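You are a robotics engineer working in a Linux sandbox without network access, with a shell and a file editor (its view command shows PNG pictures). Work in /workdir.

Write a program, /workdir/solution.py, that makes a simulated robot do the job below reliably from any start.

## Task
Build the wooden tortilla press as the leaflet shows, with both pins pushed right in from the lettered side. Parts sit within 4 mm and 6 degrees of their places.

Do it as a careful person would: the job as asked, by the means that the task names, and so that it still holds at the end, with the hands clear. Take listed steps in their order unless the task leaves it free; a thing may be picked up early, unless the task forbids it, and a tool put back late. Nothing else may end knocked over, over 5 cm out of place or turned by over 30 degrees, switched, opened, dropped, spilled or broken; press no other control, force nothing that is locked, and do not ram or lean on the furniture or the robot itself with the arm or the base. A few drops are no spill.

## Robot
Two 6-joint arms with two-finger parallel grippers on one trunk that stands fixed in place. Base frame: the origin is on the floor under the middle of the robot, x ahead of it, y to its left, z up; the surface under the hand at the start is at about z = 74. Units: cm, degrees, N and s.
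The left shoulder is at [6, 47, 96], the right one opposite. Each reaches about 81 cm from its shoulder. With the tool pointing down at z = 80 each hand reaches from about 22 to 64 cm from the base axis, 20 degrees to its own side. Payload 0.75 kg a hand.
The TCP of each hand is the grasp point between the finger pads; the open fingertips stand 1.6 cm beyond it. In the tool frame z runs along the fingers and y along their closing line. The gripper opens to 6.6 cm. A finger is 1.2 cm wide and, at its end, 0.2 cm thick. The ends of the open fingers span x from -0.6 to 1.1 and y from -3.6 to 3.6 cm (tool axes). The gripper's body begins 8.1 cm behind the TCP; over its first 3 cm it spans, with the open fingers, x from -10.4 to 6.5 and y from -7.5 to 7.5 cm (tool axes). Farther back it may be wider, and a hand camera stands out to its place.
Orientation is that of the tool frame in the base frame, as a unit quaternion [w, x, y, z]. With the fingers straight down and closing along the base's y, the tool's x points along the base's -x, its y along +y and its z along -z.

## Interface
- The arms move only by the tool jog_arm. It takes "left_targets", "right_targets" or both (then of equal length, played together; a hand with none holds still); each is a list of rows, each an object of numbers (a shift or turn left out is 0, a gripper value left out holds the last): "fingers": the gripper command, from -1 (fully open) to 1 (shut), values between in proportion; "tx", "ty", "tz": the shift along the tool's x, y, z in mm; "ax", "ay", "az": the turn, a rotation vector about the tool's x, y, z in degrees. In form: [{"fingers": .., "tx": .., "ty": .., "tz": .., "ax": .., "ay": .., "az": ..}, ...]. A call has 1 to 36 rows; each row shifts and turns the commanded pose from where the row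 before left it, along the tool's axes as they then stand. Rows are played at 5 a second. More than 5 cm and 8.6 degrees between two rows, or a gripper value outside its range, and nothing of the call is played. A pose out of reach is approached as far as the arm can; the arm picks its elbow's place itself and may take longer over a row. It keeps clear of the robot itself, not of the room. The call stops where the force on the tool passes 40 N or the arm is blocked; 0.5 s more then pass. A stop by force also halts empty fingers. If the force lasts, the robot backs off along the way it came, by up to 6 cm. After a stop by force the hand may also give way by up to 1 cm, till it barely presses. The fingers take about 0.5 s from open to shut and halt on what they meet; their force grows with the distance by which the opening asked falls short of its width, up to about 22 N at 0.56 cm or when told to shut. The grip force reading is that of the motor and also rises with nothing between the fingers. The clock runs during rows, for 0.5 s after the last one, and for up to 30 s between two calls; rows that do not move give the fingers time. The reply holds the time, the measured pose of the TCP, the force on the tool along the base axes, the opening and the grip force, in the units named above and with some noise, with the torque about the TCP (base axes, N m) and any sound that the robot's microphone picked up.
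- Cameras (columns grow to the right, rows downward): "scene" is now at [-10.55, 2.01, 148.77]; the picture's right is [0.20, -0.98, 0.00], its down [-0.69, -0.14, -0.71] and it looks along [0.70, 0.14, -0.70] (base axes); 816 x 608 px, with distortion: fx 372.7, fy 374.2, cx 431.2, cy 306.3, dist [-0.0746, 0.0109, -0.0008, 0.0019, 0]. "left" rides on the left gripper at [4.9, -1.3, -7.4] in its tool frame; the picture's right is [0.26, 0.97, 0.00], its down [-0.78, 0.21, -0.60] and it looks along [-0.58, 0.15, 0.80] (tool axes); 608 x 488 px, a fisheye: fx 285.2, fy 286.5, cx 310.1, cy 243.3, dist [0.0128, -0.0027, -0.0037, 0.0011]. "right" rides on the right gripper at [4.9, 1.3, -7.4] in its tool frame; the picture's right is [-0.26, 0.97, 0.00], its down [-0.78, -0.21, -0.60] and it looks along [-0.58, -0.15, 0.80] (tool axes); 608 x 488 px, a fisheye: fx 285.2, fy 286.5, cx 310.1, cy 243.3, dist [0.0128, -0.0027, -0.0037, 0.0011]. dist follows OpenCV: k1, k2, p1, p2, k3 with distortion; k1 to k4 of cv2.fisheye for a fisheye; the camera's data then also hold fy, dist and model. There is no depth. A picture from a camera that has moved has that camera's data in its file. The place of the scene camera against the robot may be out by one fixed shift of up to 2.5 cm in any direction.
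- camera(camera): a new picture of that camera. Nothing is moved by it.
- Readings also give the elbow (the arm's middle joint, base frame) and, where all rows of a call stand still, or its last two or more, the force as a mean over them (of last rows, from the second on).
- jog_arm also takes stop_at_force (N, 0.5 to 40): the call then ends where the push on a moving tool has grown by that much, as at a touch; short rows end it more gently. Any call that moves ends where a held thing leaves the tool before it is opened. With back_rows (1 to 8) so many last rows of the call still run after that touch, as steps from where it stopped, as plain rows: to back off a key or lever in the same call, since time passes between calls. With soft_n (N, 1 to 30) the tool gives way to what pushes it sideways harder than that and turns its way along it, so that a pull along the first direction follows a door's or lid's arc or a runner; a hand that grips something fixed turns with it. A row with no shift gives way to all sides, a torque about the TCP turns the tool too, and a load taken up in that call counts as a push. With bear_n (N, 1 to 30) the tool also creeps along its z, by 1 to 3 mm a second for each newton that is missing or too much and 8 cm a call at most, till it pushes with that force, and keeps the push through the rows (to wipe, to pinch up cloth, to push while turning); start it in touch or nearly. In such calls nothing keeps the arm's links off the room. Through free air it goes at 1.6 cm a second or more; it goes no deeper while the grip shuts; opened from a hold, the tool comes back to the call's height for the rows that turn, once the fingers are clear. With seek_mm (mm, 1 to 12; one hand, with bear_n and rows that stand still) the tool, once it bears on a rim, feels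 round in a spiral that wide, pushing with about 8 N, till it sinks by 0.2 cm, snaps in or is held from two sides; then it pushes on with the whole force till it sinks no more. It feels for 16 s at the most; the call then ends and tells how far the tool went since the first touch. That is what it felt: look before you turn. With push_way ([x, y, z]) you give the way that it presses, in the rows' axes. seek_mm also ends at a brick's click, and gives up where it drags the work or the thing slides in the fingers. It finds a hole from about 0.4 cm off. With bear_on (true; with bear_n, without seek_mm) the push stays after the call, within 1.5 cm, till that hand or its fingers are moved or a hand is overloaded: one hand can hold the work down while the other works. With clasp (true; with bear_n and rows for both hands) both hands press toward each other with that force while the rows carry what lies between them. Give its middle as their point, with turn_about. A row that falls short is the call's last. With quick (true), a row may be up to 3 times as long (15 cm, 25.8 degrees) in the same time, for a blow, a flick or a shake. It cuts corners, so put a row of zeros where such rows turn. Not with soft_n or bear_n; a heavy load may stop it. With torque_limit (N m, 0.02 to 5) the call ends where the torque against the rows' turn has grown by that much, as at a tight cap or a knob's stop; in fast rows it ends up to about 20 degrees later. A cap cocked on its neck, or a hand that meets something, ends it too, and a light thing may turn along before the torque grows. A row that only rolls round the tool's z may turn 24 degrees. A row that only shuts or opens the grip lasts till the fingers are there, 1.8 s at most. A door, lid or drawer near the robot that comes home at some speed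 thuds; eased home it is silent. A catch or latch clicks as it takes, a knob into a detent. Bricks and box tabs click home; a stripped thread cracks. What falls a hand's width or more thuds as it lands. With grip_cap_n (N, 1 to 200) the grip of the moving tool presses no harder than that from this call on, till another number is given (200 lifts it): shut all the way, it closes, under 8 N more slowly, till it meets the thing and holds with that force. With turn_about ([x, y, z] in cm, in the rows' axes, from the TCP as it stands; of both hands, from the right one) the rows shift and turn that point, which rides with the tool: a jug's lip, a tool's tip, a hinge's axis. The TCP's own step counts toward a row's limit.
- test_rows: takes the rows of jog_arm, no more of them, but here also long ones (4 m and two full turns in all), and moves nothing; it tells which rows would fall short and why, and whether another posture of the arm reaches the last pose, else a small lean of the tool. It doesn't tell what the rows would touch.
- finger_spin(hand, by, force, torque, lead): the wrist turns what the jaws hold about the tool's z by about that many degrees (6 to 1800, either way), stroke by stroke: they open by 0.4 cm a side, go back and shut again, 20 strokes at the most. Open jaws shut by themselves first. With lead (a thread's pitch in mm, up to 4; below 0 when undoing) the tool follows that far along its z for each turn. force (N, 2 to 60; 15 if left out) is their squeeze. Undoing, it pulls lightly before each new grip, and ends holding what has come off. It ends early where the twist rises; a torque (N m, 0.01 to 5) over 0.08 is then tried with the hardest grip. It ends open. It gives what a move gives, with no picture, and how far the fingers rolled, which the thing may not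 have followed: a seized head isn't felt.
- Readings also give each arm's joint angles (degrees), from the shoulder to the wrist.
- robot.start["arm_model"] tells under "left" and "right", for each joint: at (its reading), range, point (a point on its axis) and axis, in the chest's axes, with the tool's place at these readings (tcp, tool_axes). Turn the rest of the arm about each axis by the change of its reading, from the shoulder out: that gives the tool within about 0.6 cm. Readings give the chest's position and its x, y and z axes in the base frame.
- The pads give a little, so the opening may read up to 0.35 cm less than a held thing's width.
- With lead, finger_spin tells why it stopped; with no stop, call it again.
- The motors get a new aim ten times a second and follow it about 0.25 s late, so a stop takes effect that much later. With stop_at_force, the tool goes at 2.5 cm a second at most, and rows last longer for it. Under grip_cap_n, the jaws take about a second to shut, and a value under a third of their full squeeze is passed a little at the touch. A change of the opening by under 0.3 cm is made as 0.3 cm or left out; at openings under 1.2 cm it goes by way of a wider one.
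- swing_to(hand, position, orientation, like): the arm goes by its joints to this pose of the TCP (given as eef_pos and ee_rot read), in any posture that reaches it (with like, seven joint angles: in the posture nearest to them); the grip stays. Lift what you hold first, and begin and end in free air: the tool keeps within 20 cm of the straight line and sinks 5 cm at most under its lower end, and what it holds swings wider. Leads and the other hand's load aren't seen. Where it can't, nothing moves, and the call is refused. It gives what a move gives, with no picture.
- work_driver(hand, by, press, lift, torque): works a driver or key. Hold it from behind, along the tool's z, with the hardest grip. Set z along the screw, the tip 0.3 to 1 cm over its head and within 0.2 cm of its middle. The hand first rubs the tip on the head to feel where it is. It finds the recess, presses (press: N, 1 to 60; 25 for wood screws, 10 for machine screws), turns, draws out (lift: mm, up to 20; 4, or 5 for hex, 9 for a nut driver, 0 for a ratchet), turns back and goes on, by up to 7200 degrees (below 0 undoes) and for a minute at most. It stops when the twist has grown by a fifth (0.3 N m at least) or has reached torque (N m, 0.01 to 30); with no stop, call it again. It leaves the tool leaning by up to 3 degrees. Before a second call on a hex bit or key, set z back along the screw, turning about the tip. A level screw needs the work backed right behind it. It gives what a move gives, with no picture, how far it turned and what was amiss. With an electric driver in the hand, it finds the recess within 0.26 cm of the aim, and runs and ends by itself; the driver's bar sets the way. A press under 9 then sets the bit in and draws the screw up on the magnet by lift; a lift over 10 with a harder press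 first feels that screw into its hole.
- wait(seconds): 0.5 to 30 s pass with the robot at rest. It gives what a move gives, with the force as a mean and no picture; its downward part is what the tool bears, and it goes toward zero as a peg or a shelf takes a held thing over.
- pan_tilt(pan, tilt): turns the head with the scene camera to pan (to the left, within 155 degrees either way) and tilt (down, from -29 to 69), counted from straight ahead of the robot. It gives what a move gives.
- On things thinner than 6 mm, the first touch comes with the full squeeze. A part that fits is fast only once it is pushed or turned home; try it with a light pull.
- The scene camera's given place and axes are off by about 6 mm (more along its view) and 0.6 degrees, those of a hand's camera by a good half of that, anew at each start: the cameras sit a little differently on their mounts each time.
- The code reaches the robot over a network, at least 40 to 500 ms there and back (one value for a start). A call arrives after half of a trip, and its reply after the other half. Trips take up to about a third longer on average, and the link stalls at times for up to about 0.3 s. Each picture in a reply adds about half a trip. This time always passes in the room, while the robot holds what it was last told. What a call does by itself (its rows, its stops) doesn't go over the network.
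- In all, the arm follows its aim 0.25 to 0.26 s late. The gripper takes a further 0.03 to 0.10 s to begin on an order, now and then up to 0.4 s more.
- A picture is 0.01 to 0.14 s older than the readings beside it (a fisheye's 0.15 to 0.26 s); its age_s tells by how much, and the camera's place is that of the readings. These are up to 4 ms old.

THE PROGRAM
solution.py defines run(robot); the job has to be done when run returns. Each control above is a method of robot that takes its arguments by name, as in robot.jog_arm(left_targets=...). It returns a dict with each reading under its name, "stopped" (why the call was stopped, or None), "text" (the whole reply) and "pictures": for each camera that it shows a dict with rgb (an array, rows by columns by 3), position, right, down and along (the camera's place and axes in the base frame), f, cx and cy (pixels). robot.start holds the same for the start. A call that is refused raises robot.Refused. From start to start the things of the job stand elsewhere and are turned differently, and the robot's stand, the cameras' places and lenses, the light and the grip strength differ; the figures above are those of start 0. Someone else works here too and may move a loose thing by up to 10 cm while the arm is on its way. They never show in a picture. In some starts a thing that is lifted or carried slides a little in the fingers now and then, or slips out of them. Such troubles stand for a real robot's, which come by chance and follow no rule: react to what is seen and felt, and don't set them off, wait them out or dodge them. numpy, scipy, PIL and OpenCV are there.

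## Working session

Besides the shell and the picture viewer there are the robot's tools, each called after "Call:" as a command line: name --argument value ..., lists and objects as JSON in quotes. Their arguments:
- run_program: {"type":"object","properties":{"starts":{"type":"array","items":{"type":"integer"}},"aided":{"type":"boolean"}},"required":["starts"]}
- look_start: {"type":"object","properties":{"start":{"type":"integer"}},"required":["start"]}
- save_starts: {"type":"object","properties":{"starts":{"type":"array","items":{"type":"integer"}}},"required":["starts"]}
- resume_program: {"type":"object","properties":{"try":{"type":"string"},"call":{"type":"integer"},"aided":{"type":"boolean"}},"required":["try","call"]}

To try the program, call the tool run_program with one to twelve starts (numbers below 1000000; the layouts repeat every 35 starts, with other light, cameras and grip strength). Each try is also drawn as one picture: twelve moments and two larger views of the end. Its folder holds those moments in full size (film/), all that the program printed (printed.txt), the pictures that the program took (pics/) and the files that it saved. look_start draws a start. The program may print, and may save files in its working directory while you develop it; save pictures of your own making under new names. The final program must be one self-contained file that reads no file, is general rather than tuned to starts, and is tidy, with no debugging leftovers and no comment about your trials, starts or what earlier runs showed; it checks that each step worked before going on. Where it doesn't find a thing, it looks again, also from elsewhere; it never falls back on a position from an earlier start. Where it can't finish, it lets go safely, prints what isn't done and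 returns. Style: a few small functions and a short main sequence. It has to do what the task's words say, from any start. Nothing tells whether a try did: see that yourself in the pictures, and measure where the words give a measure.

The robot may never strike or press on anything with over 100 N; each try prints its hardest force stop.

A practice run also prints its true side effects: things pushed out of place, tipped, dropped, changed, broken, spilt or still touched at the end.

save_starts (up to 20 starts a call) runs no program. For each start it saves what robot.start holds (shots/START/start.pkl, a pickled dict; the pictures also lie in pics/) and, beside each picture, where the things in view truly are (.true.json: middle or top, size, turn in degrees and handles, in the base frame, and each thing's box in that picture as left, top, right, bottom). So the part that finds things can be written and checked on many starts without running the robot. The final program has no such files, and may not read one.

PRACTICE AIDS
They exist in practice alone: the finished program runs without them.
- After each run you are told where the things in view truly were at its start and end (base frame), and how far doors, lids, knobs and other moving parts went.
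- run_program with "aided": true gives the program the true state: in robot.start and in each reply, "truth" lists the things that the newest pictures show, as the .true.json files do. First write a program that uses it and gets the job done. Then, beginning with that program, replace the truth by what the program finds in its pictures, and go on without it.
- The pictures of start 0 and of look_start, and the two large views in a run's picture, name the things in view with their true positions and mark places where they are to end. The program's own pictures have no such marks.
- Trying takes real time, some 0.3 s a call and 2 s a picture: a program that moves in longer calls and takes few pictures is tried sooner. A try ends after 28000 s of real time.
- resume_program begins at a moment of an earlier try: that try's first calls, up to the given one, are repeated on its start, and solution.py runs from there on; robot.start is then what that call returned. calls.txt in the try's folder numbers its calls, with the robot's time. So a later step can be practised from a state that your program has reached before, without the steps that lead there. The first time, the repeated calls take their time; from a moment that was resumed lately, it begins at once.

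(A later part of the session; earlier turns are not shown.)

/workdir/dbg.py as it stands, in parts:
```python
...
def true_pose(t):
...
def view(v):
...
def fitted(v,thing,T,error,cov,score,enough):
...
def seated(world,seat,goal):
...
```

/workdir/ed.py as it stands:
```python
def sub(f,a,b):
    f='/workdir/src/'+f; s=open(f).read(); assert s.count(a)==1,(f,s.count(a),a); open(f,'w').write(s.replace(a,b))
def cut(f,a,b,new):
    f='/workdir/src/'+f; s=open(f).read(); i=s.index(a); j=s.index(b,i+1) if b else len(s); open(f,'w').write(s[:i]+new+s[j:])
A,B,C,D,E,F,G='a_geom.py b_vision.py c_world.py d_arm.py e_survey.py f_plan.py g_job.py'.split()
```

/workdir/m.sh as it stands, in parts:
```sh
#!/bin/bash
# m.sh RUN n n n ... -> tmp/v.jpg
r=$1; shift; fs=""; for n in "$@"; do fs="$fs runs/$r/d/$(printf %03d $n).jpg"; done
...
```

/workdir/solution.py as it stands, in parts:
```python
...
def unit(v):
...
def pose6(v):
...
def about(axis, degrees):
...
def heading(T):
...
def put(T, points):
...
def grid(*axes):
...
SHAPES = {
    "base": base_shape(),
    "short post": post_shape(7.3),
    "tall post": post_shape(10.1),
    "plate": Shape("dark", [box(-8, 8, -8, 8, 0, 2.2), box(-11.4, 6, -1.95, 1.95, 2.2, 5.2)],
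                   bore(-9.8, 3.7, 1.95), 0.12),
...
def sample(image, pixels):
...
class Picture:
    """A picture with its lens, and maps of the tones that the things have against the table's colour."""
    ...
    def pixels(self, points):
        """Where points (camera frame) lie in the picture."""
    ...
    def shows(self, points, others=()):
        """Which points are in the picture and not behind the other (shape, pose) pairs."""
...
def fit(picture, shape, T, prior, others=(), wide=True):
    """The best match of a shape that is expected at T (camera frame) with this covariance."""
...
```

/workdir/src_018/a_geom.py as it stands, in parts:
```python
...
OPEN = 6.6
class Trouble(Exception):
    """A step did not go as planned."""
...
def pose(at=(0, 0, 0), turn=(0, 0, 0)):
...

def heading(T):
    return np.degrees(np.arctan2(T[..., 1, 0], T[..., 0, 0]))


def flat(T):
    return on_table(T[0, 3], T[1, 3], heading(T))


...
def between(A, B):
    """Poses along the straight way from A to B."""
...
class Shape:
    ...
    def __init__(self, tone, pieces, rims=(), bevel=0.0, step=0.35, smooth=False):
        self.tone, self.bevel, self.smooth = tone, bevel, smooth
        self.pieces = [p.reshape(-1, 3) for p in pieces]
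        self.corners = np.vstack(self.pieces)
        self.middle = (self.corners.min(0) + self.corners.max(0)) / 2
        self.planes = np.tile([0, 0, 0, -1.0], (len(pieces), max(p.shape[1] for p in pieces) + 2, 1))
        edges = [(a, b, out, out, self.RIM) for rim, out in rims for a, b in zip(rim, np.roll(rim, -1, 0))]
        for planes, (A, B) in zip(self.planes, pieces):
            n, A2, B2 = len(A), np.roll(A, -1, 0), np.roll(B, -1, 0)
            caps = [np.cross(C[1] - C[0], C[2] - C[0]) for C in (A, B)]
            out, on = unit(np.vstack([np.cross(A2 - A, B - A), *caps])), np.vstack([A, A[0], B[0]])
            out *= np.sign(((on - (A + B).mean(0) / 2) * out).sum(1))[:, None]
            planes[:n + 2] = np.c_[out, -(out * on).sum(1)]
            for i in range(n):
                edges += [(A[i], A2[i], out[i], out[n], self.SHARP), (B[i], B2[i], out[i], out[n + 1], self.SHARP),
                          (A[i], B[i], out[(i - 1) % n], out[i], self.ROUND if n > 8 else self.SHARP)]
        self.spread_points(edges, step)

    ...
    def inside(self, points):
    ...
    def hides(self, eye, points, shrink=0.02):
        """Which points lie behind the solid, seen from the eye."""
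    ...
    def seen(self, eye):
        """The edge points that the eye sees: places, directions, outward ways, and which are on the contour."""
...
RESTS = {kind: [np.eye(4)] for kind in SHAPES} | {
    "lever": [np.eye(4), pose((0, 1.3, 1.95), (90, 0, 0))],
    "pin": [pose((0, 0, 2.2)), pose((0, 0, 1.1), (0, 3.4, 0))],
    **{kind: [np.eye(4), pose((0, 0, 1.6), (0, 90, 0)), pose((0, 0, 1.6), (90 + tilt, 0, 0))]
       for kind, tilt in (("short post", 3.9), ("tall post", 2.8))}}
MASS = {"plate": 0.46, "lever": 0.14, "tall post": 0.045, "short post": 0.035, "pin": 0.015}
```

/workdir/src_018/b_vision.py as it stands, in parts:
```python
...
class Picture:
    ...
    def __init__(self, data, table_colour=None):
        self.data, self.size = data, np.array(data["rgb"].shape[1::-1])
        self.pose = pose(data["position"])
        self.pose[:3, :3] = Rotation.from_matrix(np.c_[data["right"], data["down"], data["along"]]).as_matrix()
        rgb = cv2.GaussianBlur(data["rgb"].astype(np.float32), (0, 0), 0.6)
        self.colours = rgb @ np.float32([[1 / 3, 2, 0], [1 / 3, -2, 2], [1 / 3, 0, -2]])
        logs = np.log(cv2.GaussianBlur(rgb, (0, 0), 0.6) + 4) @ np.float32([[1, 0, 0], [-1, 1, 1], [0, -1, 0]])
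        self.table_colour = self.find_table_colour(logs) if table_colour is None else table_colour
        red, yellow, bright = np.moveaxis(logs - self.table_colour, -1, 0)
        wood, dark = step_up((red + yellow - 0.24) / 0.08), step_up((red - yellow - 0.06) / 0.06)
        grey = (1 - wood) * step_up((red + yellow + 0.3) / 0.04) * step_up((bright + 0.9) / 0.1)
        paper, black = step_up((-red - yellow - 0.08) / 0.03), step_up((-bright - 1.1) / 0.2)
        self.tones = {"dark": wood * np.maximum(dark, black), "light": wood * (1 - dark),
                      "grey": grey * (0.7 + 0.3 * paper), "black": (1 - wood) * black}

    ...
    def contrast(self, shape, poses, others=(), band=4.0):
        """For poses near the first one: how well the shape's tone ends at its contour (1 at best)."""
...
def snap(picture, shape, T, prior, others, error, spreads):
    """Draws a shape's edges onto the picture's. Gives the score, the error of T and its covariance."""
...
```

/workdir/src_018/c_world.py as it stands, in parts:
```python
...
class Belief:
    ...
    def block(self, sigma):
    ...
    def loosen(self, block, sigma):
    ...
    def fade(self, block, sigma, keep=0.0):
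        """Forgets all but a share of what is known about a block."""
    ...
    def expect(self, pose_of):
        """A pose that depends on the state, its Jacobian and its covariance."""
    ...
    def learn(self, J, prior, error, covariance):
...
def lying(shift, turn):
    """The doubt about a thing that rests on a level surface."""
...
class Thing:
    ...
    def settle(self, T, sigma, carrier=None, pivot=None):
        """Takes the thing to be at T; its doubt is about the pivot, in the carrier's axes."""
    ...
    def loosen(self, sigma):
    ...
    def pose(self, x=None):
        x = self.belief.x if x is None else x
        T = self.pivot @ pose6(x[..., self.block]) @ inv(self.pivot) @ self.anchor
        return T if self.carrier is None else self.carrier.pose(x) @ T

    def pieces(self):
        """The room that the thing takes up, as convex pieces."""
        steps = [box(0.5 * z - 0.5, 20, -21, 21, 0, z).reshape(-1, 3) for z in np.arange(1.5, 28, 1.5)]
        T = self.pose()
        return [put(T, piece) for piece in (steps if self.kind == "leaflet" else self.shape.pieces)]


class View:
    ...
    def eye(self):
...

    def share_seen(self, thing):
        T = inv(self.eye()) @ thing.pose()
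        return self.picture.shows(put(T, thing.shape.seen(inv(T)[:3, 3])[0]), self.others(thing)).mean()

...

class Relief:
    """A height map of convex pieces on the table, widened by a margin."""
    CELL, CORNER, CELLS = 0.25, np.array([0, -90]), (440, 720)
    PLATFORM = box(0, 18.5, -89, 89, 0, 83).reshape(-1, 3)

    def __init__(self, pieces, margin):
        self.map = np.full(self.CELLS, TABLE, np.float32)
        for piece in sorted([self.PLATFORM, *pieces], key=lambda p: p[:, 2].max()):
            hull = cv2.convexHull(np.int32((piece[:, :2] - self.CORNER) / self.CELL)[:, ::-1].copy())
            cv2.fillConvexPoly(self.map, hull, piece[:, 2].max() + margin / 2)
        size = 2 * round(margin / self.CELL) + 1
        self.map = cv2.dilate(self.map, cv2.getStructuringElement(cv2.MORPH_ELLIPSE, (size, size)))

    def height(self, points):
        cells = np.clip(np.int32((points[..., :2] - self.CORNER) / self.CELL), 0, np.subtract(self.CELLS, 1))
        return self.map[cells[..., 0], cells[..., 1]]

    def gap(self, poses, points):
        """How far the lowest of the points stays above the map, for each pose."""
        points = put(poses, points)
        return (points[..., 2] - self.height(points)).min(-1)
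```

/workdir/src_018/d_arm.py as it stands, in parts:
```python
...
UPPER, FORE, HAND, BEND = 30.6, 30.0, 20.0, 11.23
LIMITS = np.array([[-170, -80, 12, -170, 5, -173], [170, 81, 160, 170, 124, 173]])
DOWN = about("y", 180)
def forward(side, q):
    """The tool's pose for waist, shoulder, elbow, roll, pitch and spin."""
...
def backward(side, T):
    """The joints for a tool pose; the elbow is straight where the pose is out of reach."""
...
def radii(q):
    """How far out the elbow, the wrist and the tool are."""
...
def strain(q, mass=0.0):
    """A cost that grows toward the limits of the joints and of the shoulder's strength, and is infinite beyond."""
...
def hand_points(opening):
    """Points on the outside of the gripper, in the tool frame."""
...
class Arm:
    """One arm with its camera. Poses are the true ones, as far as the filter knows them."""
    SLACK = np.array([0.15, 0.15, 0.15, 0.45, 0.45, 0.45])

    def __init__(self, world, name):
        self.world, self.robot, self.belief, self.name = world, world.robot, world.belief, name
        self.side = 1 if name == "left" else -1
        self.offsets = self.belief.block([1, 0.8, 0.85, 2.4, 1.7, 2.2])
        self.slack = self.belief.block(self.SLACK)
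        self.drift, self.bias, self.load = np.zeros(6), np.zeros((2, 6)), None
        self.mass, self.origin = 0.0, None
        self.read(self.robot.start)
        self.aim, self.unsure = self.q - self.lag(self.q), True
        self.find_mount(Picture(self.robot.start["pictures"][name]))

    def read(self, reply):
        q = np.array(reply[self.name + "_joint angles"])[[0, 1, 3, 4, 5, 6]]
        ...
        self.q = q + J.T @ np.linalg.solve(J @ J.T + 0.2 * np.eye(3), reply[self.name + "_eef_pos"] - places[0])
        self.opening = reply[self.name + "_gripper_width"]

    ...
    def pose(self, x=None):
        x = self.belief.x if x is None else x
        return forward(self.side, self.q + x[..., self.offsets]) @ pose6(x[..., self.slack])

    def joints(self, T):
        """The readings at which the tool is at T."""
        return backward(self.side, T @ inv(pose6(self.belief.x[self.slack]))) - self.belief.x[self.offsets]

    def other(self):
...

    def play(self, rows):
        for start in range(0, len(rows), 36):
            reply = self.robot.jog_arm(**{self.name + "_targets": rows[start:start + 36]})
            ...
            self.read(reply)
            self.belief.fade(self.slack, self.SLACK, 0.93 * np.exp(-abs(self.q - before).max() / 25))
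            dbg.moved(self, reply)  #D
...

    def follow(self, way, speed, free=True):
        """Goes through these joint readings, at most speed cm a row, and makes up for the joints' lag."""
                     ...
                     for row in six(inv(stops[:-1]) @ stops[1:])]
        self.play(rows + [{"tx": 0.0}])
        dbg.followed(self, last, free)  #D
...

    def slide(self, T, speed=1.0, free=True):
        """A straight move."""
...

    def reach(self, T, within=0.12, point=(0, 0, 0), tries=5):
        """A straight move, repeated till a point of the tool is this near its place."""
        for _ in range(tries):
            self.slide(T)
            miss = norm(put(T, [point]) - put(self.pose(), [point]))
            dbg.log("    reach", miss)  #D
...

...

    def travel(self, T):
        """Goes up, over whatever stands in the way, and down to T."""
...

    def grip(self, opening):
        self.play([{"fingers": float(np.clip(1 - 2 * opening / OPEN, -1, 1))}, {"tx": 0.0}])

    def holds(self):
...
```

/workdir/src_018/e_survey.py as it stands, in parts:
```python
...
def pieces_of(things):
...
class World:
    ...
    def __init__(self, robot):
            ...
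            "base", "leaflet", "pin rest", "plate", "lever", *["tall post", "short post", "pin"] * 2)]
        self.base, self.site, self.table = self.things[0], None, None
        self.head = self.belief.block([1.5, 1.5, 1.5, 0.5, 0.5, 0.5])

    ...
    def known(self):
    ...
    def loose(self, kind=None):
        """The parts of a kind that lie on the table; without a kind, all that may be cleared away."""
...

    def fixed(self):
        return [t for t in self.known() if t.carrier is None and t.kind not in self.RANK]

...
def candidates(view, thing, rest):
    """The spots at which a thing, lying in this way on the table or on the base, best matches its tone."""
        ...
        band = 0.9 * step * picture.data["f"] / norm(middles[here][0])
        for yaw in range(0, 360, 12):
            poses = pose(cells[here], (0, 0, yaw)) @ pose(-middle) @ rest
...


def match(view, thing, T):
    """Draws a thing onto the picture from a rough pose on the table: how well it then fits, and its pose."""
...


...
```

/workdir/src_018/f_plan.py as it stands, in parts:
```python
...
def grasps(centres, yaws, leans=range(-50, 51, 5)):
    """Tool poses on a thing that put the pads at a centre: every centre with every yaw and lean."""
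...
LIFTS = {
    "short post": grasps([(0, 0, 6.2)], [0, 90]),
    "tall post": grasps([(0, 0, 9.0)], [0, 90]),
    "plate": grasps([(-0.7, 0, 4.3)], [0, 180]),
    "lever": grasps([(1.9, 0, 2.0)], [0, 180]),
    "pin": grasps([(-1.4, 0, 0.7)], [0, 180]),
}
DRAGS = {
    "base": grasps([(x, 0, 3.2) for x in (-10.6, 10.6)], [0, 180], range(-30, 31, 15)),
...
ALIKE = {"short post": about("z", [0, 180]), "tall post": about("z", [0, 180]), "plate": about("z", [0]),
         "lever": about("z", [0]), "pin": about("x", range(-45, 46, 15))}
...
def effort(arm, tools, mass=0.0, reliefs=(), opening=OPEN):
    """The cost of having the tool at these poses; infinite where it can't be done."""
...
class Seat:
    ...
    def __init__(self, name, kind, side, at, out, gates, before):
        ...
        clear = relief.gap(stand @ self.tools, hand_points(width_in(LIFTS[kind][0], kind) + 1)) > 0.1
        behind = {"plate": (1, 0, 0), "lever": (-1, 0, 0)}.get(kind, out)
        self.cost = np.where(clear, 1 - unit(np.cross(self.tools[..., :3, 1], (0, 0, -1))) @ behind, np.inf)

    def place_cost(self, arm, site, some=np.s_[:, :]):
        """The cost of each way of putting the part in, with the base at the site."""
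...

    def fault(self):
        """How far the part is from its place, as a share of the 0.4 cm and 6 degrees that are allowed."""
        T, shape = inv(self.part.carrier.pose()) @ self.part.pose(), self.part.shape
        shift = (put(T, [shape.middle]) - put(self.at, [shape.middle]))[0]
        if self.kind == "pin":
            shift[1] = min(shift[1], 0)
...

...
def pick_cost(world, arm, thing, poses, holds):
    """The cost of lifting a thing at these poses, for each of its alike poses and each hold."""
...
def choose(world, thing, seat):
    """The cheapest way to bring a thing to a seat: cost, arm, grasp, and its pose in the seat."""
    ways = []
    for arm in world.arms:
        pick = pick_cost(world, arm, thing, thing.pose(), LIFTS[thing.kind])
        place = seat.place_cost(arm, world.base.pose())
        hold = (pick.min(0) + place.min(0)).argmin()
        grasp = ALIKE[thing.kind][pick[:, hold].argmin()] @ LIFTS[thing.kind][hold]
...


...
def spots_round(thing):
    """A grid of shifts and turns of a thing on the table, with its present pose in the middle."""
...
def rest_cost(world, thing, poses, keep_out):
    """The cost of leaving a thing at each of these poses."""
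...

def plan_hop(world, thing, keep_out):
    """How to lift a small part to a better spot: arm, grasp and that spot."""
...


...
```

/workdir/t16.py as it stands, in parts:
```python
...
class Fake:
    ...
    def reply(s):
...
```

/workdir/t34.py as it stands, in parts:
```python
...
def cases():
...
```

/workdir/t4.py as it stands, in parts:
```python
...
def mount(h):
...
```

```bash
cd /workdir && cat > t36.py <<'EOF'
import solution as S, pickle, glob, json, numpy as np, cv2, os, sys, dbg
from numpy.linalg import inv,norm
from PIL import Image
from t34 import cases
out=[]
for st,yaw in ((50,155),(53,170),(57,177),(47,-99)):
    D=pickle.load(open(f'runs/020_start{st}/cal.pkl','rb'))
    fs=[f for f in sorted(glob.glob(f'runs/020_start{st}/pics/*.png')) if not os.path.basename(f).startswith('000') and 'scene' not in f]
    print(st,len(fs),len(D['rec']),S.heading(D['things'][0]))
    flip=np.cos(np.radians(S.heading(D['things'][0])-yaw))<0
    for f,r in zip(fs[-len(D['rec']):],D['rec']):
        U=[u for k,u,c in r['ms'] if k==0]
        if not U: continue
        j=json.load(open(f[:-3]+'json')); j['rgb']=np.array(Image.open(f).convert('RGB'))
        h='left' if 'left' in f else 'right'
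        j0=json.load(open(f'runs/020_start{st}/pics/000_{h}.json')); j0['rgb']=np.array(Image.open(f'runs/020_start{st}/pics/000_{h}.png').convert('RGB'))
        out.append((f'{st}{h[0]}',j,S.Picture(j0).table_colour,U[0]@S.about('z',180*flip),[]))
for name,st,r in cases():
    p=S.Picture(r['pictures']['scene']); t=[t for t in r['truth'] if 'base' in t['name']][0]
    T=inv(p.pose)@dbg.true_pose(t)[1]
    prior=np.diag(np.square([1.5,1.5,1.5,.5,.5,1]))
    sc,e,c=S.fit(p,S.SHAPES['base'],T,prior)
    if sc>0.7: out.append((name,r['pictures']['scene'],p.table_colour,T@S.pose6(e),[]))
pickle.dump(out,open('tmp/label.pkl','wb')); print(len(out))
EOF
python3 t36.py; cat > t37.py <<'EOF'
import solution as S, pickle, numpy as np, cv2
from numpy.linalg import inv,norm
out=pickle.load(open('tmp/label.pkl','rb')); strips={-1:[],1:[]}
for name,j,tc,T,_ in out:
    p=S.Picture(j,tc)
    for side in -1,1:
        pts=S.put(T,S.grid(np.linspace(-12,12,192),[8.52*side],np.linspace(2.8,0,22)))
        face=S.unit(-pts.mean(0))@T[:3,1]*side
        if face>0.2 and p.shows(pts).mean()>0.6:
            im=S.sample(j['rgb'],p.pixels(pts)).reshape(192,22,3).transpose(1,0,2)[...,::-1]
            im=np.vstack([np.full((12,192,3),255,np.uint8),im]); cv2.putText(im,f'{name} {side} {face:.2f}',(2,10),0,0.38,(0,0,0),1); strips[side].append(im)
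al=strips[-1][::2][:40]+strips[1][::2][:40]; print(len(strips[-1]),len(strips[1]))
while len(al)%5: al.append(np.zeros_like(al[0]))
cv2.imwrite('tmp/v.jpg',np.vstack([np.hstack(al[i:i+5]) for i in range(0,len(al),5)]))
EOF
python3 t37.py
```

```text
50 64 64 155.6465582926354
53 64 64 170.49221480834632
57 64 64 -3.1934934470648058
47 64 64 -99.57242333363214Traceback (most recent call last):
  File "/workdir/t36.py", line 20, in <module>
    T=inv(p.pose)@dbg.true_pose(t)[1]
                  ~~~~~~~~~~~~~^^^
  File "/workdir/dbg.py", line 29, in true_pose
    n=t['name']; x,y,z=t['centre']; T=S.on_table(x,y,t['yaw'])
                                      ^^^^^^^^^^
AttributeError: 'NoneType' object has no attribute 'on_table'
Traceback (most recent call last):
  File "/workdir/t37.py", line 3, in <module>
    out=pickle.load(open('tmp/label.pkl','rb')); strips={-1:[],1:[]}
                    ~~~~^^^^^^^^^^^^^^^^^^^^^^
FileNotFoundError: [Errno 2] No such file or directory: 'tmp/label.pkl'
```

View /workdir/tmp/v.jpg

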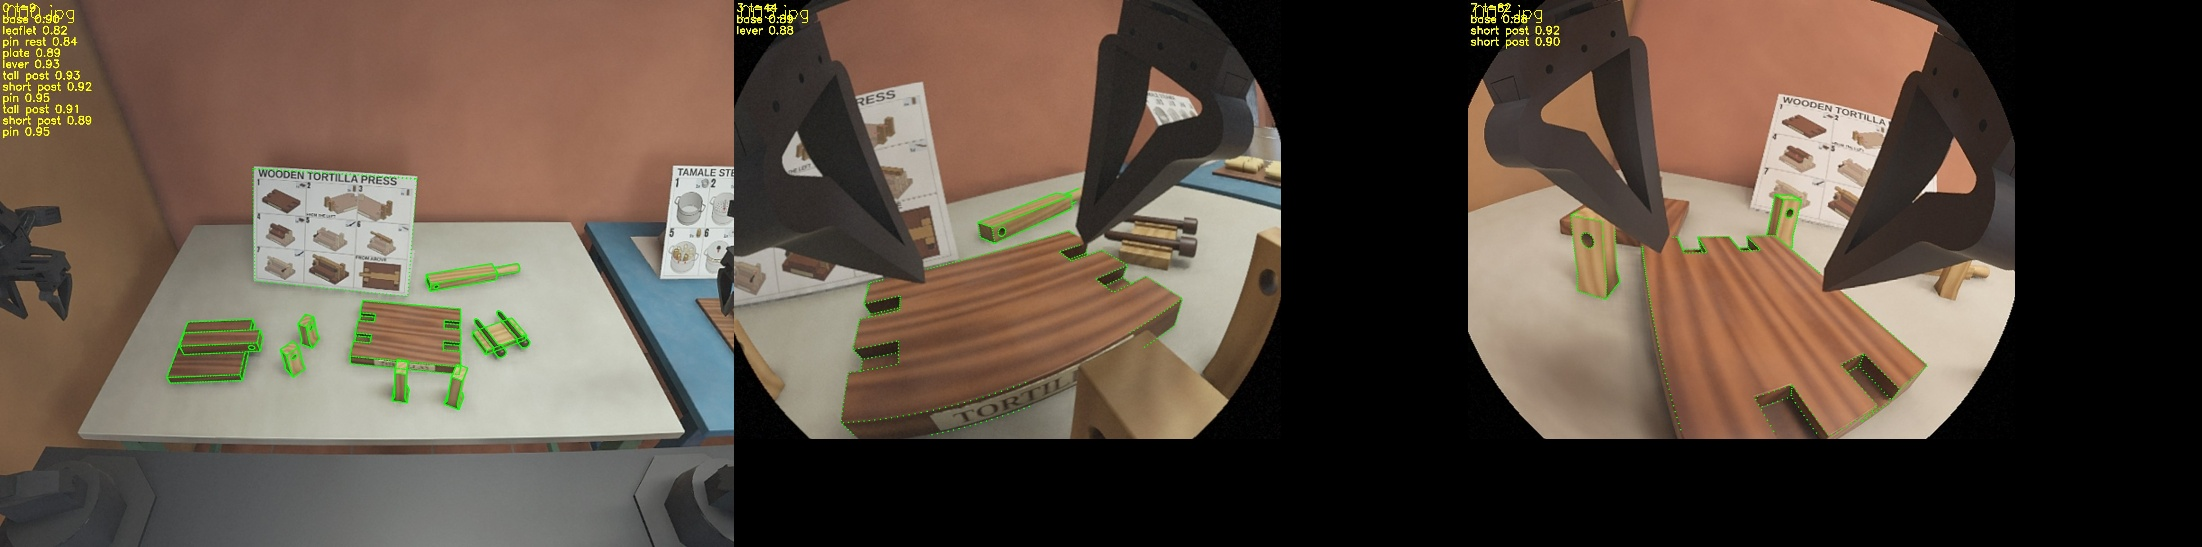

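```bash
cd /workdir && sed -i 's/^out=\[\]/out=[]; dbg.S=S/' t36.py && python3 t36.py | tail -1 && python3 t37.py
```

```text
242
35 55
```

View /workdir/tmp/v.jpg

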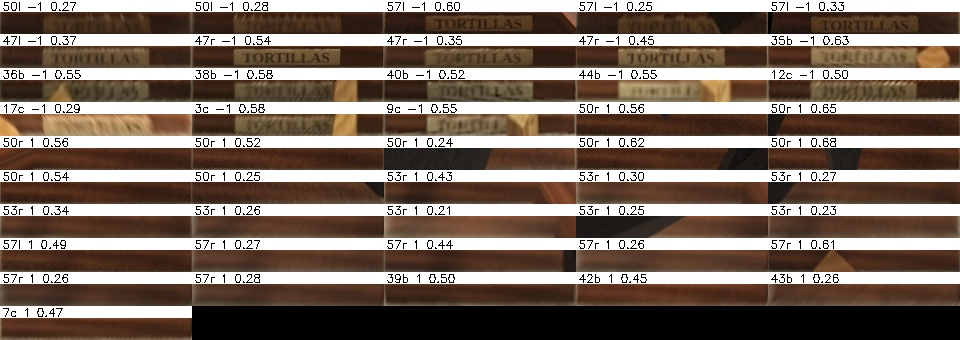

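```bash
cd /workdir && cat > t38.py <<'EOF'
import solution as S, pickle, numpy as np, cv2
np.set_printoptions(precision=2,suppress=True,linewidth=220)
out=pickle.load(open('tmp/label.pkl','rb')); R={-1:[],1:[]}
for name,j,tc,T,_ in out:
    p=S.Picture(j,tc); rgb=cv2.GaussianBlur(j['rgb'].astype(np.float32),(0,0),0.8)
    for side in -1,1:
        lab,ends=(S.put(T,S.grid(xs,[8.52*side],[0.8,1.2,1.6,2.0])) for xs in (np.arange(-5.5,5.6,.5),np.r_[np.arange(-11,-7.4,.5),np.arange(7.5,11.1,.5)]))
        face=S.unit(-lab.mean(0))@T[:3,1]*side
        lab,ends=lab[p.shows(lab)],ends[p.shows(ends)]
        if face>0.2 and len(lab)>30 and len(ends)>15:
            a,b=(np.log(S.sample(rgb,p.pixels(x))+4) for x in (lab,ends))
            f=lambda v:np.array([np.median(v[:,0]-v[:,1]),np.median(v[:,1]-v[:,2]),np.percentile(v[:,1],65)])
            R[side].append((face,*(f(a)-f(b)),*(f(a)-tc)[:2],len(name)==3 and name[-1] in 'abc' or name[-1]=='c'))
for s in R:
    r=np.array(R[s]); print(s,len(r))
    for k,n in enumerate(['face','dred','dyel','dbright','red','yel']): print('  ',n,np.percentile(r[:,k],[0,5,25,50,75,95,100]))
    print(np.round(np.sort(r[:,3]-3*r[:,1]),2))
EOF
python3 t38.py
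```

```text
-1 37
   face [0.21 0.26 0.33 0.52 0.58 0.63 0.65]
   dred [-0.34 -0.31 -0.27 -0.23 -0.15 -0.05 -0.03]
   dyel [-0.14 -0.1  -0.03  0.04  0.07  0.19  0.21]
   dbright [-0.08  0.32  0.52  0.71  0.78  0.86  1.02]
   red [0.08 0.09 0.1  0.13 0.16 0.26 0.28]
   yel [0.15 0.15 0.18 0.21 0.24 0.27 0.31]
[0.55 0.57 0.65 0.66 0.69 0.71 0.71 0.75 0.78 0.88 0.93 0.94 1.22 1.25 1.36 1.38 1.4  1.41 1.45 1.46 1.48 1.48 1.48 1.49 1.5  1.52 1.53 1.55 1.55 1.56 1.64 1.64 1.67 1.68 1.7  1.8  1.83]
1 55
   face [0.2  0.22 0.27 0.42 0.53 0.65 0.68]
   dred [-0.12 -0.    0.01  0.02  0.03  0.06  0.18]
   dyel [-0.09  0.    0.02  0.03  0.05  0.08  0.19]
   dbright [-0.14 -0.07  0.02  0.07  0.12  0.21  0.39]
   red [0.02 0.3  0.35 0.4  0.43 0.44 0.45]
   yel [-0.08  0.15  0.18  0.21  0.24  0.26  0.27]
[-0.36 -0.25 -0.14 -0.13 -0.12 -0.1  -0.1  -0.09 -0.09 -0.08 -0.07 -0.06 -0.05 -0.04 -0.03 -0.03 -0.03 -0.03 -0.02 -0.02 -0.01 -0.   -0.    0.    0.    0.    0.01  0.02  0.02  0.03  0.03  0.03  0.04  0.04  0.04  0.05
  0.06  0.06  0.06  0.07  0.07  0.07  0.07  0.07  0.09  0.1   0.11  0.11  0.12  0.13  0.14  0.15  0.16  0.16  0.34]
```

```bash
cd /workdir && cat > e1.py <<'EOF'
from ed import *
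sub(A,'''    "lever": [np.eye(4), pose((0, 1.3, 1.95), (90, 0, 0))],
''','')
sub(A,'''MASS = {''','''HOLES = {"short post": (0, 0, 5.3), "tall post": (0, 0, 8.1), "plate": (-9.8, 0, 3.7), "lever": (11.35, 0, 1.3)}
MASS = {''')
sub(A,'''        self.middle = (self.corners.min(0) + self.corners.max(0)) / 2
''','''        self.middle, self.top = (self.corners.min(0) + self.corners.max(0)) / 2, self.corners[:, 2].max()
''')
sub(A,'''def flat(T):''','''def bearing(way):
    return np.degrees(np.arctan2(way[..., 1], way[..., 0]))


def flat(T):''')
sub(A,'''def heading(T):
    return np.degrees(np.arctan2(T[..., 1, 0], T[..., 0, 0]))


def bearing(way):
    return np.degrees(np.arctan2(way[..., 1], way[..., 0]))
''','''def bearing(way):
    return np.degrees(np.arctan2(way[..., 1], way[..., 0]))


def heading(T):
    return bearing(T[..., 0])
''')
sub(B,'''        self.tones = {"dark"''','''        self.cream = bright - 3 * red
        self.tones = {"dark"''')
cut(C,'''    def share_seen(self, thing):''','''class Relief:''','''    def edges_seen(self, thing):
        """For each edge point of a thing that faces the camera, whether it shows."""
        T = inv(self.eye()) @ thing.pose()
        return self.picture.shows(put(T, thing.shape.seen(inv(T)[:3, 3])[0]), self.others(thing))

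    def measure(self, thing, *doubts, enough=0.7, wide=True):
        """Fits a thing near where it is expected, with each doubt till it fits well; learns from a good fit."""
        belief, before, fits = self.world.belief, self.world.belief.P, []
        for doubt in doubts or [np.zeros(6)]:
            belief.P = before.copy()
            thing.loosen(doubt)
            T, J, prior = belief.expect(lambda x: inv(self.eye_of(x)) @ thing.pose(x))
            score, error, covariance = fit(self.picture, thing.shape, T, prior, self.others(thing), wide)
            dbg.fitted(self, thing, T, error, covariance, score, enough)  #D
            fits.append((score - 0.03 * len(fits), belief.P, J, prior, error, covariance))
            if score > 0.8:
                break
        score, loosened, *result = max(fits, key=lambda f: f[0])
        belief.P = loosened if score > enough else before
        if score > enough:
            belief.learn(*result)
        return bool(score > enough)


''')
sub(C,'''    def pieces(self):
        """The room''','''    def fallen(self):
        return "post" in self.kind and self.pose()[2, 2] < 0.7

    def pieces(self):
        """The room''')
sub(D,'SLACK = np.array([0.15, 0.15, 0.15, 0.45, 0.45, 0.45])','SLACK = np.array([0.06, 0.06, 0.06, 0.15, 0.15, 0.15])')
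sub(D,'''        self.slack = self.belief.block(self.SLACK)
''','''        self.skew = self.belief.block([0.15, 0.15, 0.2, 0.35, 0.35, 0.3])
        self.slack = self.belief.block(self.SLACK)
''')
sub(D,'self.mass, self.origin = 0.0, None','self.mass, self.origin, self.shut = 0.0, None, False')
sub(D,'''        self.opening = reply[self.name + "_gripper_width"]''','''        self.opening, self.time = reply[self.name + "_gripper_width"], reply["time"]''')
sub(D,'@ pose6(x[..., self.slack])','@ pose6(x[..., self.skew] + x[..., self.slack])')
sub(D,'''        return backward(self.side, T @ inv(pose6(self.belief.x[self.slack]))) - self.belief.x[self.offsets]
''','''        x = self.belief.x
        return backward(self.side, T @ inv(pose6(x[self.skew] + x[self.slack]))) - x[self.offsets]
''')
sub(D,'''    def play(self, rows):
        for start''','''    def play(self, rows, free=True):
        slack = self.SLACK * (1 if free and self.mass < 0.3 else 2.5)
        for start''')
sub(D,'self.belief.fade(self.slack, self.SLACK, 0.93','self.belief.fade(self.slack, slack, 0.93')
sub(D,'self.play(rows + [{"tx": 0.0}])','self.play(rows + [{"tx": 0.0}], free)')
sub(D,'''point=(0, 0, 0), tries=5):''','''point=(0, 0, 0), tries=5, free=True):''')
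sub(D,'''            self.slide(T)
            miss''','''            self.slide(T, free=free)
            miss''')
cut(D,'''    def travel(self, T):''','''    def grip(self''','''    def route(self, T):
        """Joint readings that lead up, over whatever stands in the way, and down to T."""
        here, hull, relief = self.pose(), self.hull(), self.world.relief(1.5, self.load)
        for level in np.arange(min(here[2, 3], T[2, 3], 118), 120, 1.5):
            up, down = (self.joints(between(P, pose((0, 0, max(level - P[2, 3], 0))) @ P)) for P in (here, T))
            across = np.linspace(up[-1], down[-1], 40).clip(*LIMITS)
            if relief.gap(forward(self.side, across + self.belief.x[self.offsets]), hull).min() > 1:
                break
        return np.vstack([up, across, down[::-1], self.joints(T)])

    def travel(self, T):
        self.follow(self.route(T), 3.5 if self.load is None else 2.5)

    def outside(self, q):
        """Points on the hand and inside the wrist and forearm for these readings, and the arm's radius at each."""
        q = np.reshape(q, (-1, 6)) + self.belief.x[self.offsets]
        tools, hand = forward(self.side, q), np.vstack([hand_points(OPEN), (0, 0, -15)])
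        elbow = put(pose((6, 47 * self.side, 96)) @ about("z", q[:, 0]) @ about("y", q[:, 1]), [(0, 0, UPPER)])
        wrist = put(tools, [(0, 0, -HAND)])
        points = np.concatenate([put(tools, hand), wrist + np.linspace(0, 1, 7)[:, None] * (elbow - wrist)], 1)
        return points.reshape(-1, 3), np.tile(np.r_[np.zeros(len(hand) - 1), np.full(8, 4.0)], len(q))

''')
sub(D,'''    def grip(self, opening):
''','''    def grip(self, opening):
        self.shut = opening == 0
''')

sub(E,'''self.base, self.site, self.table = self.things[0], None, None''','''self.base, self.site, self.table, self.lettered = self.things[0], None, None, 0.0''')
sub(E,'''    def fixed(self):''','''    def seated(self):
        return [seat.part for seat in self.seats if seat.part]

    def fixed(self):''')
sub(E,'''        for yaw in range(0, 360, 12):''','''        for yaw in range(-36, 37 if thing.kind == "leaflet" else 324, 12):''')
cut(E,'def match(view, thing, T):',None,'''def match(view, thing, T, shape):
    """Draws a shape onto the picture from a thing's rough pose on the table: how well it then fits, and its pose."""
    to_eye, others, axes = inv(view.eye()), view.others(thing), np.kron(np.eye(2), T[:3, :3])
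    prior = axes.T @ np.diag(np.square(lying(0.8, 8))) @ axes
    edges, error, _ = snap(view.picture, shape, to_eye @ T, prior, others, np.zeros(6), (2.5, 1.5, 1))
    T = T @ pose6(error)
    tone = view.picture.contrast(shape, (to_eye @ T)[None], others, 2)[0]
    return (edges + tone) / 2, T


def mistaken(view, thing, T):
    """Whether a post of the other length fits better, with its foot or its top at the same spot of the picture."""
    if "post" not in thing.kind:
        return False
    rival = SHAPES["tall post" if thing.kind == "short post" else "short post"]
    top, rival_top = put(T, [(0, 0, thing.shape.top), (0, 0, rival.top)])
    ray = top - view.eye()[:3, 3]
    shift = top - rival_top + ray * (rival_top - top)[2] / ray[2]
    best = max(match(view, thing, U, rival)[0] for U in (T, pose(shift) @ T))
    dbg.log("      rival", thing.kind, best, "own", match(view, thing, T, thing.shape)[0])  #D
    return best > max(match(view, thing, T, thing.shape)[0] + 0.06, 0.6)


def find(view, thing, enough):
    """Searches the whole table for a thing; the base keeps its lettered side."""
    found = [(score - 0.05 * min(i, 1), T) for i, rest in enumerate(RESTS[thing.kind])
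             for score, T in (match(view, thing, T, thing.shape) for T in candidates(view, thing, rest))]
    dbg.found(view, thing, found)  #D
    for score, T in sorted(found, key=lambda f: -f[0]):
        if score > enough * (0.6 if thing.kind == "leaflet" else 1) and not mistaken(view, thing, T):
            turned = thing.kind == "base" and thing.anchor is not None and T[:3, 0] @ thing.pose()[:3, 0] < 0
            thing.settle(T @ about("z", 180 * turned), lying(5, 10))
            thing.lost = not view.measure(thing, enough=0.3, wide=False)
            return


def lettering(view):
    """How much more the base's -y side looks lettered than its +y side: the label is paler than the wood."""
    T, evidence = inv(view.eye()) @ view.world.base.pose(), 0
    for side in -1, 1:
        spots = grid(np.arange(-11, 11.1, 0.5), [8.52 * side], [0.8, 1.2, 1.6, 2.0])
        points = put(T, spots)
        shown = view.picture.shows(points, view.others(view.world.base))
        cream = sample(view.picture.cream, view.picture.pixels(points))
        label, ends = cream[shown & (abs(spots[:, 0]) < 6)], cream[shown & (abs(spots[:, 0]) > 7)]
        if len(label) > 30 and len(ends) > 20 and unit(-points.mean(0)) @ T[:3, 1] * side > 0.25:
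            paler = np.percentile(label, 60) - np.percentile(ends, 60)
            dbg.log("  label", side, paler, unit(-points.mean(0)) @ T[:3, 1] * side)  #D
            evidence -= side * np.clip(paler - 0.36, -0.3, 0.3)
    return evidence
''')

# planning
sub(F,'''DRAGS = {''','''RAISES = {kind: np.vstack([about("z", side) @ grasps([(0.8, 0, SHAPES[kind].top - 1.5)], [yaw], sign * np.r_[45:76:10])
                           for side in (0, 90) for yaw, sign in ((0, 1), (180, -1))])
          for kind in ("short post", "tall post")}
POKES = {"short post": (0, 0, 2.3), "tall post": (0, 0, 2.3), "plate": (6, 0, 1.4), "lever": (-4.5, 0, 1.3),
         "pin": (-1, 0, 0)}
DRAGS = {''')
sub(F,'''        behind = {"plate"''','''        if "post" in kind:
            clear &= abs((put(self.tools, [(4.9, 0, -7.4)])[..., 0, :] - at[:3, 3]) @ self.out) > 3
        behind = {"plate"''')
cut(F,'    def place_cost(self','    def fault(self)','''    def place_cost(self, arm, site, some=np.s_[:, :], reliefs=()):
        """The cost of each way of putting the part in, with the base at the site."""
        return self.cost[some] + sum(effort(arm, site @ shift @ self.tools[some], MASS[self.kind], reliefs)
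                                     for shift in (np.eye(4), self.outside))

    def offset(self, point):
        """How far a point of the part is from its place, in the base's axes."""
        return (put(inv(self.part.carrier.pose()) @ self.part.pose(), [point]) - put(self.at, [point]))[0]

''')
sub(F,'''        T, shape = inv(self.part.carrier.pose()) @ self.part.pose(), self.part.shape
        shift = (put(T, [shape.middle]) - put(self.at, [shape.middle]))[0]
''','''        T, shift = inv(self.part.carrier.pose()) @ self.part.pose(), self.offset(self.part.shape.middle)
''')
sub(F,'''    ways = []
    for arm in world.arms:
        pick = pick_cost(world, arm, thing, thing.pose(), LIFTS[thing.kind])
        place = seat.place_cost(arm, world.base.pose())
''','''    ways, fixed = [], [Relief(pieces_of(world.fixed()), margin) for margin in (0.25, 1.5)]
    for arm in world.arms:
        pick = pick_cost(world, arm, thing, thing.pose(), LIFTS[thing.kind])
        place = seat.place_cost(arm, world.base.pose(), reliefs=fixed)
''')
cut(F,'def plan_hop(',None,'''def ways_to_lift(world, thing):
    """The handiest grasps on a small part, each with its cost and arm; a held part stays as it is held."""
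    if thing.carrier:
        return [(0, thing.carrier, inv(thing.pose()) @ thing.carrier.pose())]
    holds, ways = (RAISES if thing.fallen() else LIFTS)[thing.kind], []
    every = (ALIKE[thing.kind][:, None] @ holds).reshape(-1, 4, 4)
    for arm in world.arms:
        costs = pick_cost(world, arm, thing, thing.pose(), holds).ravel()
        ways += [(costs[i], arm, every[i]) for i in np.argsort(costs)[:8] if np.isfinite(costs[i])]
    return ways


def plan_hop(world, thing, keep_out=()):
    """The best way to lift a small part to another spot: cost, arm, grasp and that spot."""
    spots = spots_round(thing)[::2, ::2, 1:-2:2].reshape(-1, 4, 4) @ RESTS[thing.kind][thing.kind == "pin"]
    rest = rest_cost(world, thing, spots, [*keep_out, *pieces_of(t for t in world.loose() if t is not thing)])
    rest += 0.01 * norm(spots[:, :3, 3] - thing.pose()[:3, 3], axis=1)
    best, reliefs = (np.inf, None, None, None), world.reliefs(thing)
    for pick, arm, grasp in ways_to_lift(world, thing):
        cost = rest + 0.5 * pick + effort(arm, spots @ grasp, 0, reliefs, 4.5)
        if cost.min() < best[0]:
            best = cost.min(), arm, grasp, spots[cost.argmin()]
    return best


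def clearance(some, others):
    """The least gap between two sets of points with radii."""
    return (cdist(some[0], others[0]) - some[1][:, None] - others[1]).min()


def vantage(arm, points, azimuth, busy=()):
    """A tool pose from which the camera sees these points, clear of the other hand at its busy poses."""
    turn, height, distance, aside = grid(np.arange(0, 360, 15), [20, 35, 50], [21, 26, 32], [20, 32]).T
    eyes = pose(points.mean(0)) @ about("z", turn + 180) @ about("y", height) @ pose(np.outer(distance, (-1, 0, 0)))
    tools = eyes @ about("y", aside - 90) @ DOWN @ pose(-arm.mount[:3, 3])
    joints, other = arm.joints(tools), arm.other()
    cost = strain(joints) + 1 - np.cos(np.radians(turn - azimuth)) + 0.05 * distance + 0.01 * abs(height - 35)
    cost[arm.world.relief(2).gap(tools, hand_points(OPEN)) < 2] = np.inf
    solids = [(t.shape, t.pose()) for t in arm.world.known()] + [s for T in busy for s in other.solids(T)]
    taken, best = other.outside(other.joints(np.array([other.pose(), *busy]))), np.argsort(cost)[:120]
    for i in best:
        hidden = [shape.hides((inv(T) @ eyes[i])[:3, 3], put(inv(T), points)) for shape, T in solids]
        gap = clearance(arm.outside(joints[i]), taken)
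        cost[i] += 4 * np.any(hidden, 0).mean() + (np.inf if gap < 5 else 0.1 * max(10 - gap, 0))
    for i in best[np.argsort(cost[best])]:
        if np.isfinite(cost[i]) and clearance(arm.outside(arm.route(tools[i])[::4]), taken) > 4:
            return tools[i]
    return None


def fingertips(points, ways, leans, spins):
    """Tool poses that put the ends of the shut fingers at these points, slanting along the ways."""
    lean, spin = grid(leans, spins).T
    slants = about("y", -lean) @ about("z", spin) @ DOWN @ pose((-0.4, 0, -1.58))
    return ((pose(points) @ about("z", bearing(ways)))[..., None, :, :] @ slants).reshape(-1, 4, 4)


def cheapest_shove(world, thing, strokes):
    """Of each arm's first and last tool poses for shoving a thing: the best arm, first and last."""
    best = (np.inf,)
    for arm, (first, last) in zip(world.arms, strokes):
        cost = effort(arm, first, 0, world.reliefs(), 0) + effort(arm, last, 0, world.reliefs(thing), 0)
        if cost.min() < best[0]:
            best = cost.min(), arm, first[cost.argmin()], last[cost.argmin()]
    if not best[1:]:
        raise Trouble(f"the fingers can't get at the {thing.kind}")
    return best[1:]


def plan_rake(world, thing):
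    """How to hook shut fingers over the far edge of a bar that is out of reach, and pull it nearer."""
    top, ends = (5.2, (-9, 4)) if thing.kind == "plate" else (2.4, (-11, 11))
    points = put(thing.pose(), grid(np.linspace(*ends, 12), [0], [top - 1.1]))
    across, strokes = thing.pose()[:3, 1], []
    for arm in world.arms:
        outward = unit((points - (6, 47 * arm.side, 0)) * (1, 1, 0))
        tips = points + 3.2 * np.sign(outward @ across)[:, None] * across
        strokes.append([fingertips(tips - pull * outward, outward, [25, 35, 45], [0]) for pull in (0, 7)])
    return cheapest_shove(world, thing, strokes)


def plan_poke(world, seat):
    """How to push a part home with shut fingers: a post or pin against its stop, a bar back into line."""
    point, base = np.array(POKES[seat.kind]), world.base.pose()
    offset, way, beyond = seat.offset(point), -seat.out, 0.5
    if seat.kind in DRAGS:
        axis = abs(seat.offset(seat.part.shape.middle)[:2]).argmax()
        way, beyond = -np.sign(offset[axis]) * np.eye(3)[axis], 0.05
    depth = 0.05 * seat.part.shape.inside(point - np.outer(np.arange(0, 20, 0.05), way @ seat.at[:3, :3])).sum()
    face = put(seat.at, [point])[0] - (depth + 0.4) * way
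    ends = face + offset - 0.8 * way, face + offset + (beyond - offset @ way) * way
    stroke = [base @ fingertips(end, way, [25, 35, 45], [0, 180]) for end in ends]
    return cheapest_shove(world, seat.part, [stroke] * 2)
''')
EOF
python3 e1.py; cat t22.py | head -40
```

```text
# offline planner test: vision always succeeds, things follow the plan
import solution as S, dbg, lib0, numpy as np, os, time, sys, t16
dbg.S=S
class F(t16.Fake):
    def camera(s,camera): return dict(truth=s.tr,pictures=s.start['pictures'])
def drag(arm,thing,grasp,route): thing.settle(route[-1],np.zeros(6)); OUT.append('D:%s/%s(%.0f,%.0f,%.0f)'%(thing.kind,arm.name[0],*route[-1][:2,3],S.heading(route[-1])))
def pick(arm,thing,grasp): arm.load=thing
def set_down(arm,spot): OUT.append('H:%s/%s(%.0f,%.0f)'%(arm.load.kind[0],arm.name[0],*spot[:2,3])); arm.load.settle(spot,np.zeros(6)); arm.load=None
def rake(world,thing):
    arm,a,b=S.plan_rake(world,thing); T=thing.pose(); p=(np.linalg.inv(T)@a@S.pose((.4,0,1.58)))[:3,3]; d=T[:3,:3].T@(b-a)[:3,3]; dy=np.sign(d[1])*max(abs(d[1])-1,0); c=7.5**2
    k=dy/(c+p[0]**2); thing.settle(T@S.pose((0,k*c,0),(0,0,np.degrees(k*p[0]))),np.zeros(6)); OUT.append('R:'+thing.kind)
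S.drag,S.pick,S.set_down,S.rake=drag,pick,set_down,rake
for n in map(int,sys.argv[1:]):
    f=F(n); os.chdir('tmp'); open('log.txt','w'); t=time.time(); w=S.World(f); w.survey(); OUT=[]; cs=[]
    try:
        S.relocate(w,w.base); w.site=w.base.pose()
        for seat in w.seats:
            room=[S.put(w.base.pose(),seat.run_in())] if 'post' in seat.kind else []
            th=min(w.loose(seat.kind),key=lambda t:S.choose(w,t,seat)[0]-2*S.covers(t.pose(),S.footprint(t),room,1.25))
            S.make_room(w,room,w.base,th)
            if th.kind in S.DRAGS or not np.isfinite(S.choose(w,th,seat)[0]): S.relocate(w,th)
            c,arm,g,goal=S.choose(w,th,seat); cs.append('%.1f%s'%(c,arm.name[0])); th.settle(w.base.pose()@goal,np.zeros(6),w.base); seat.part=th
    except S.Trouble as e: OUT.append('TROUBLE '+str(e))
    print(n,'edge',w.table[0,0],'%.0fs'%(time.time()-t),*OUT,'|',*cs,flush=True); os.chdir('..')
```

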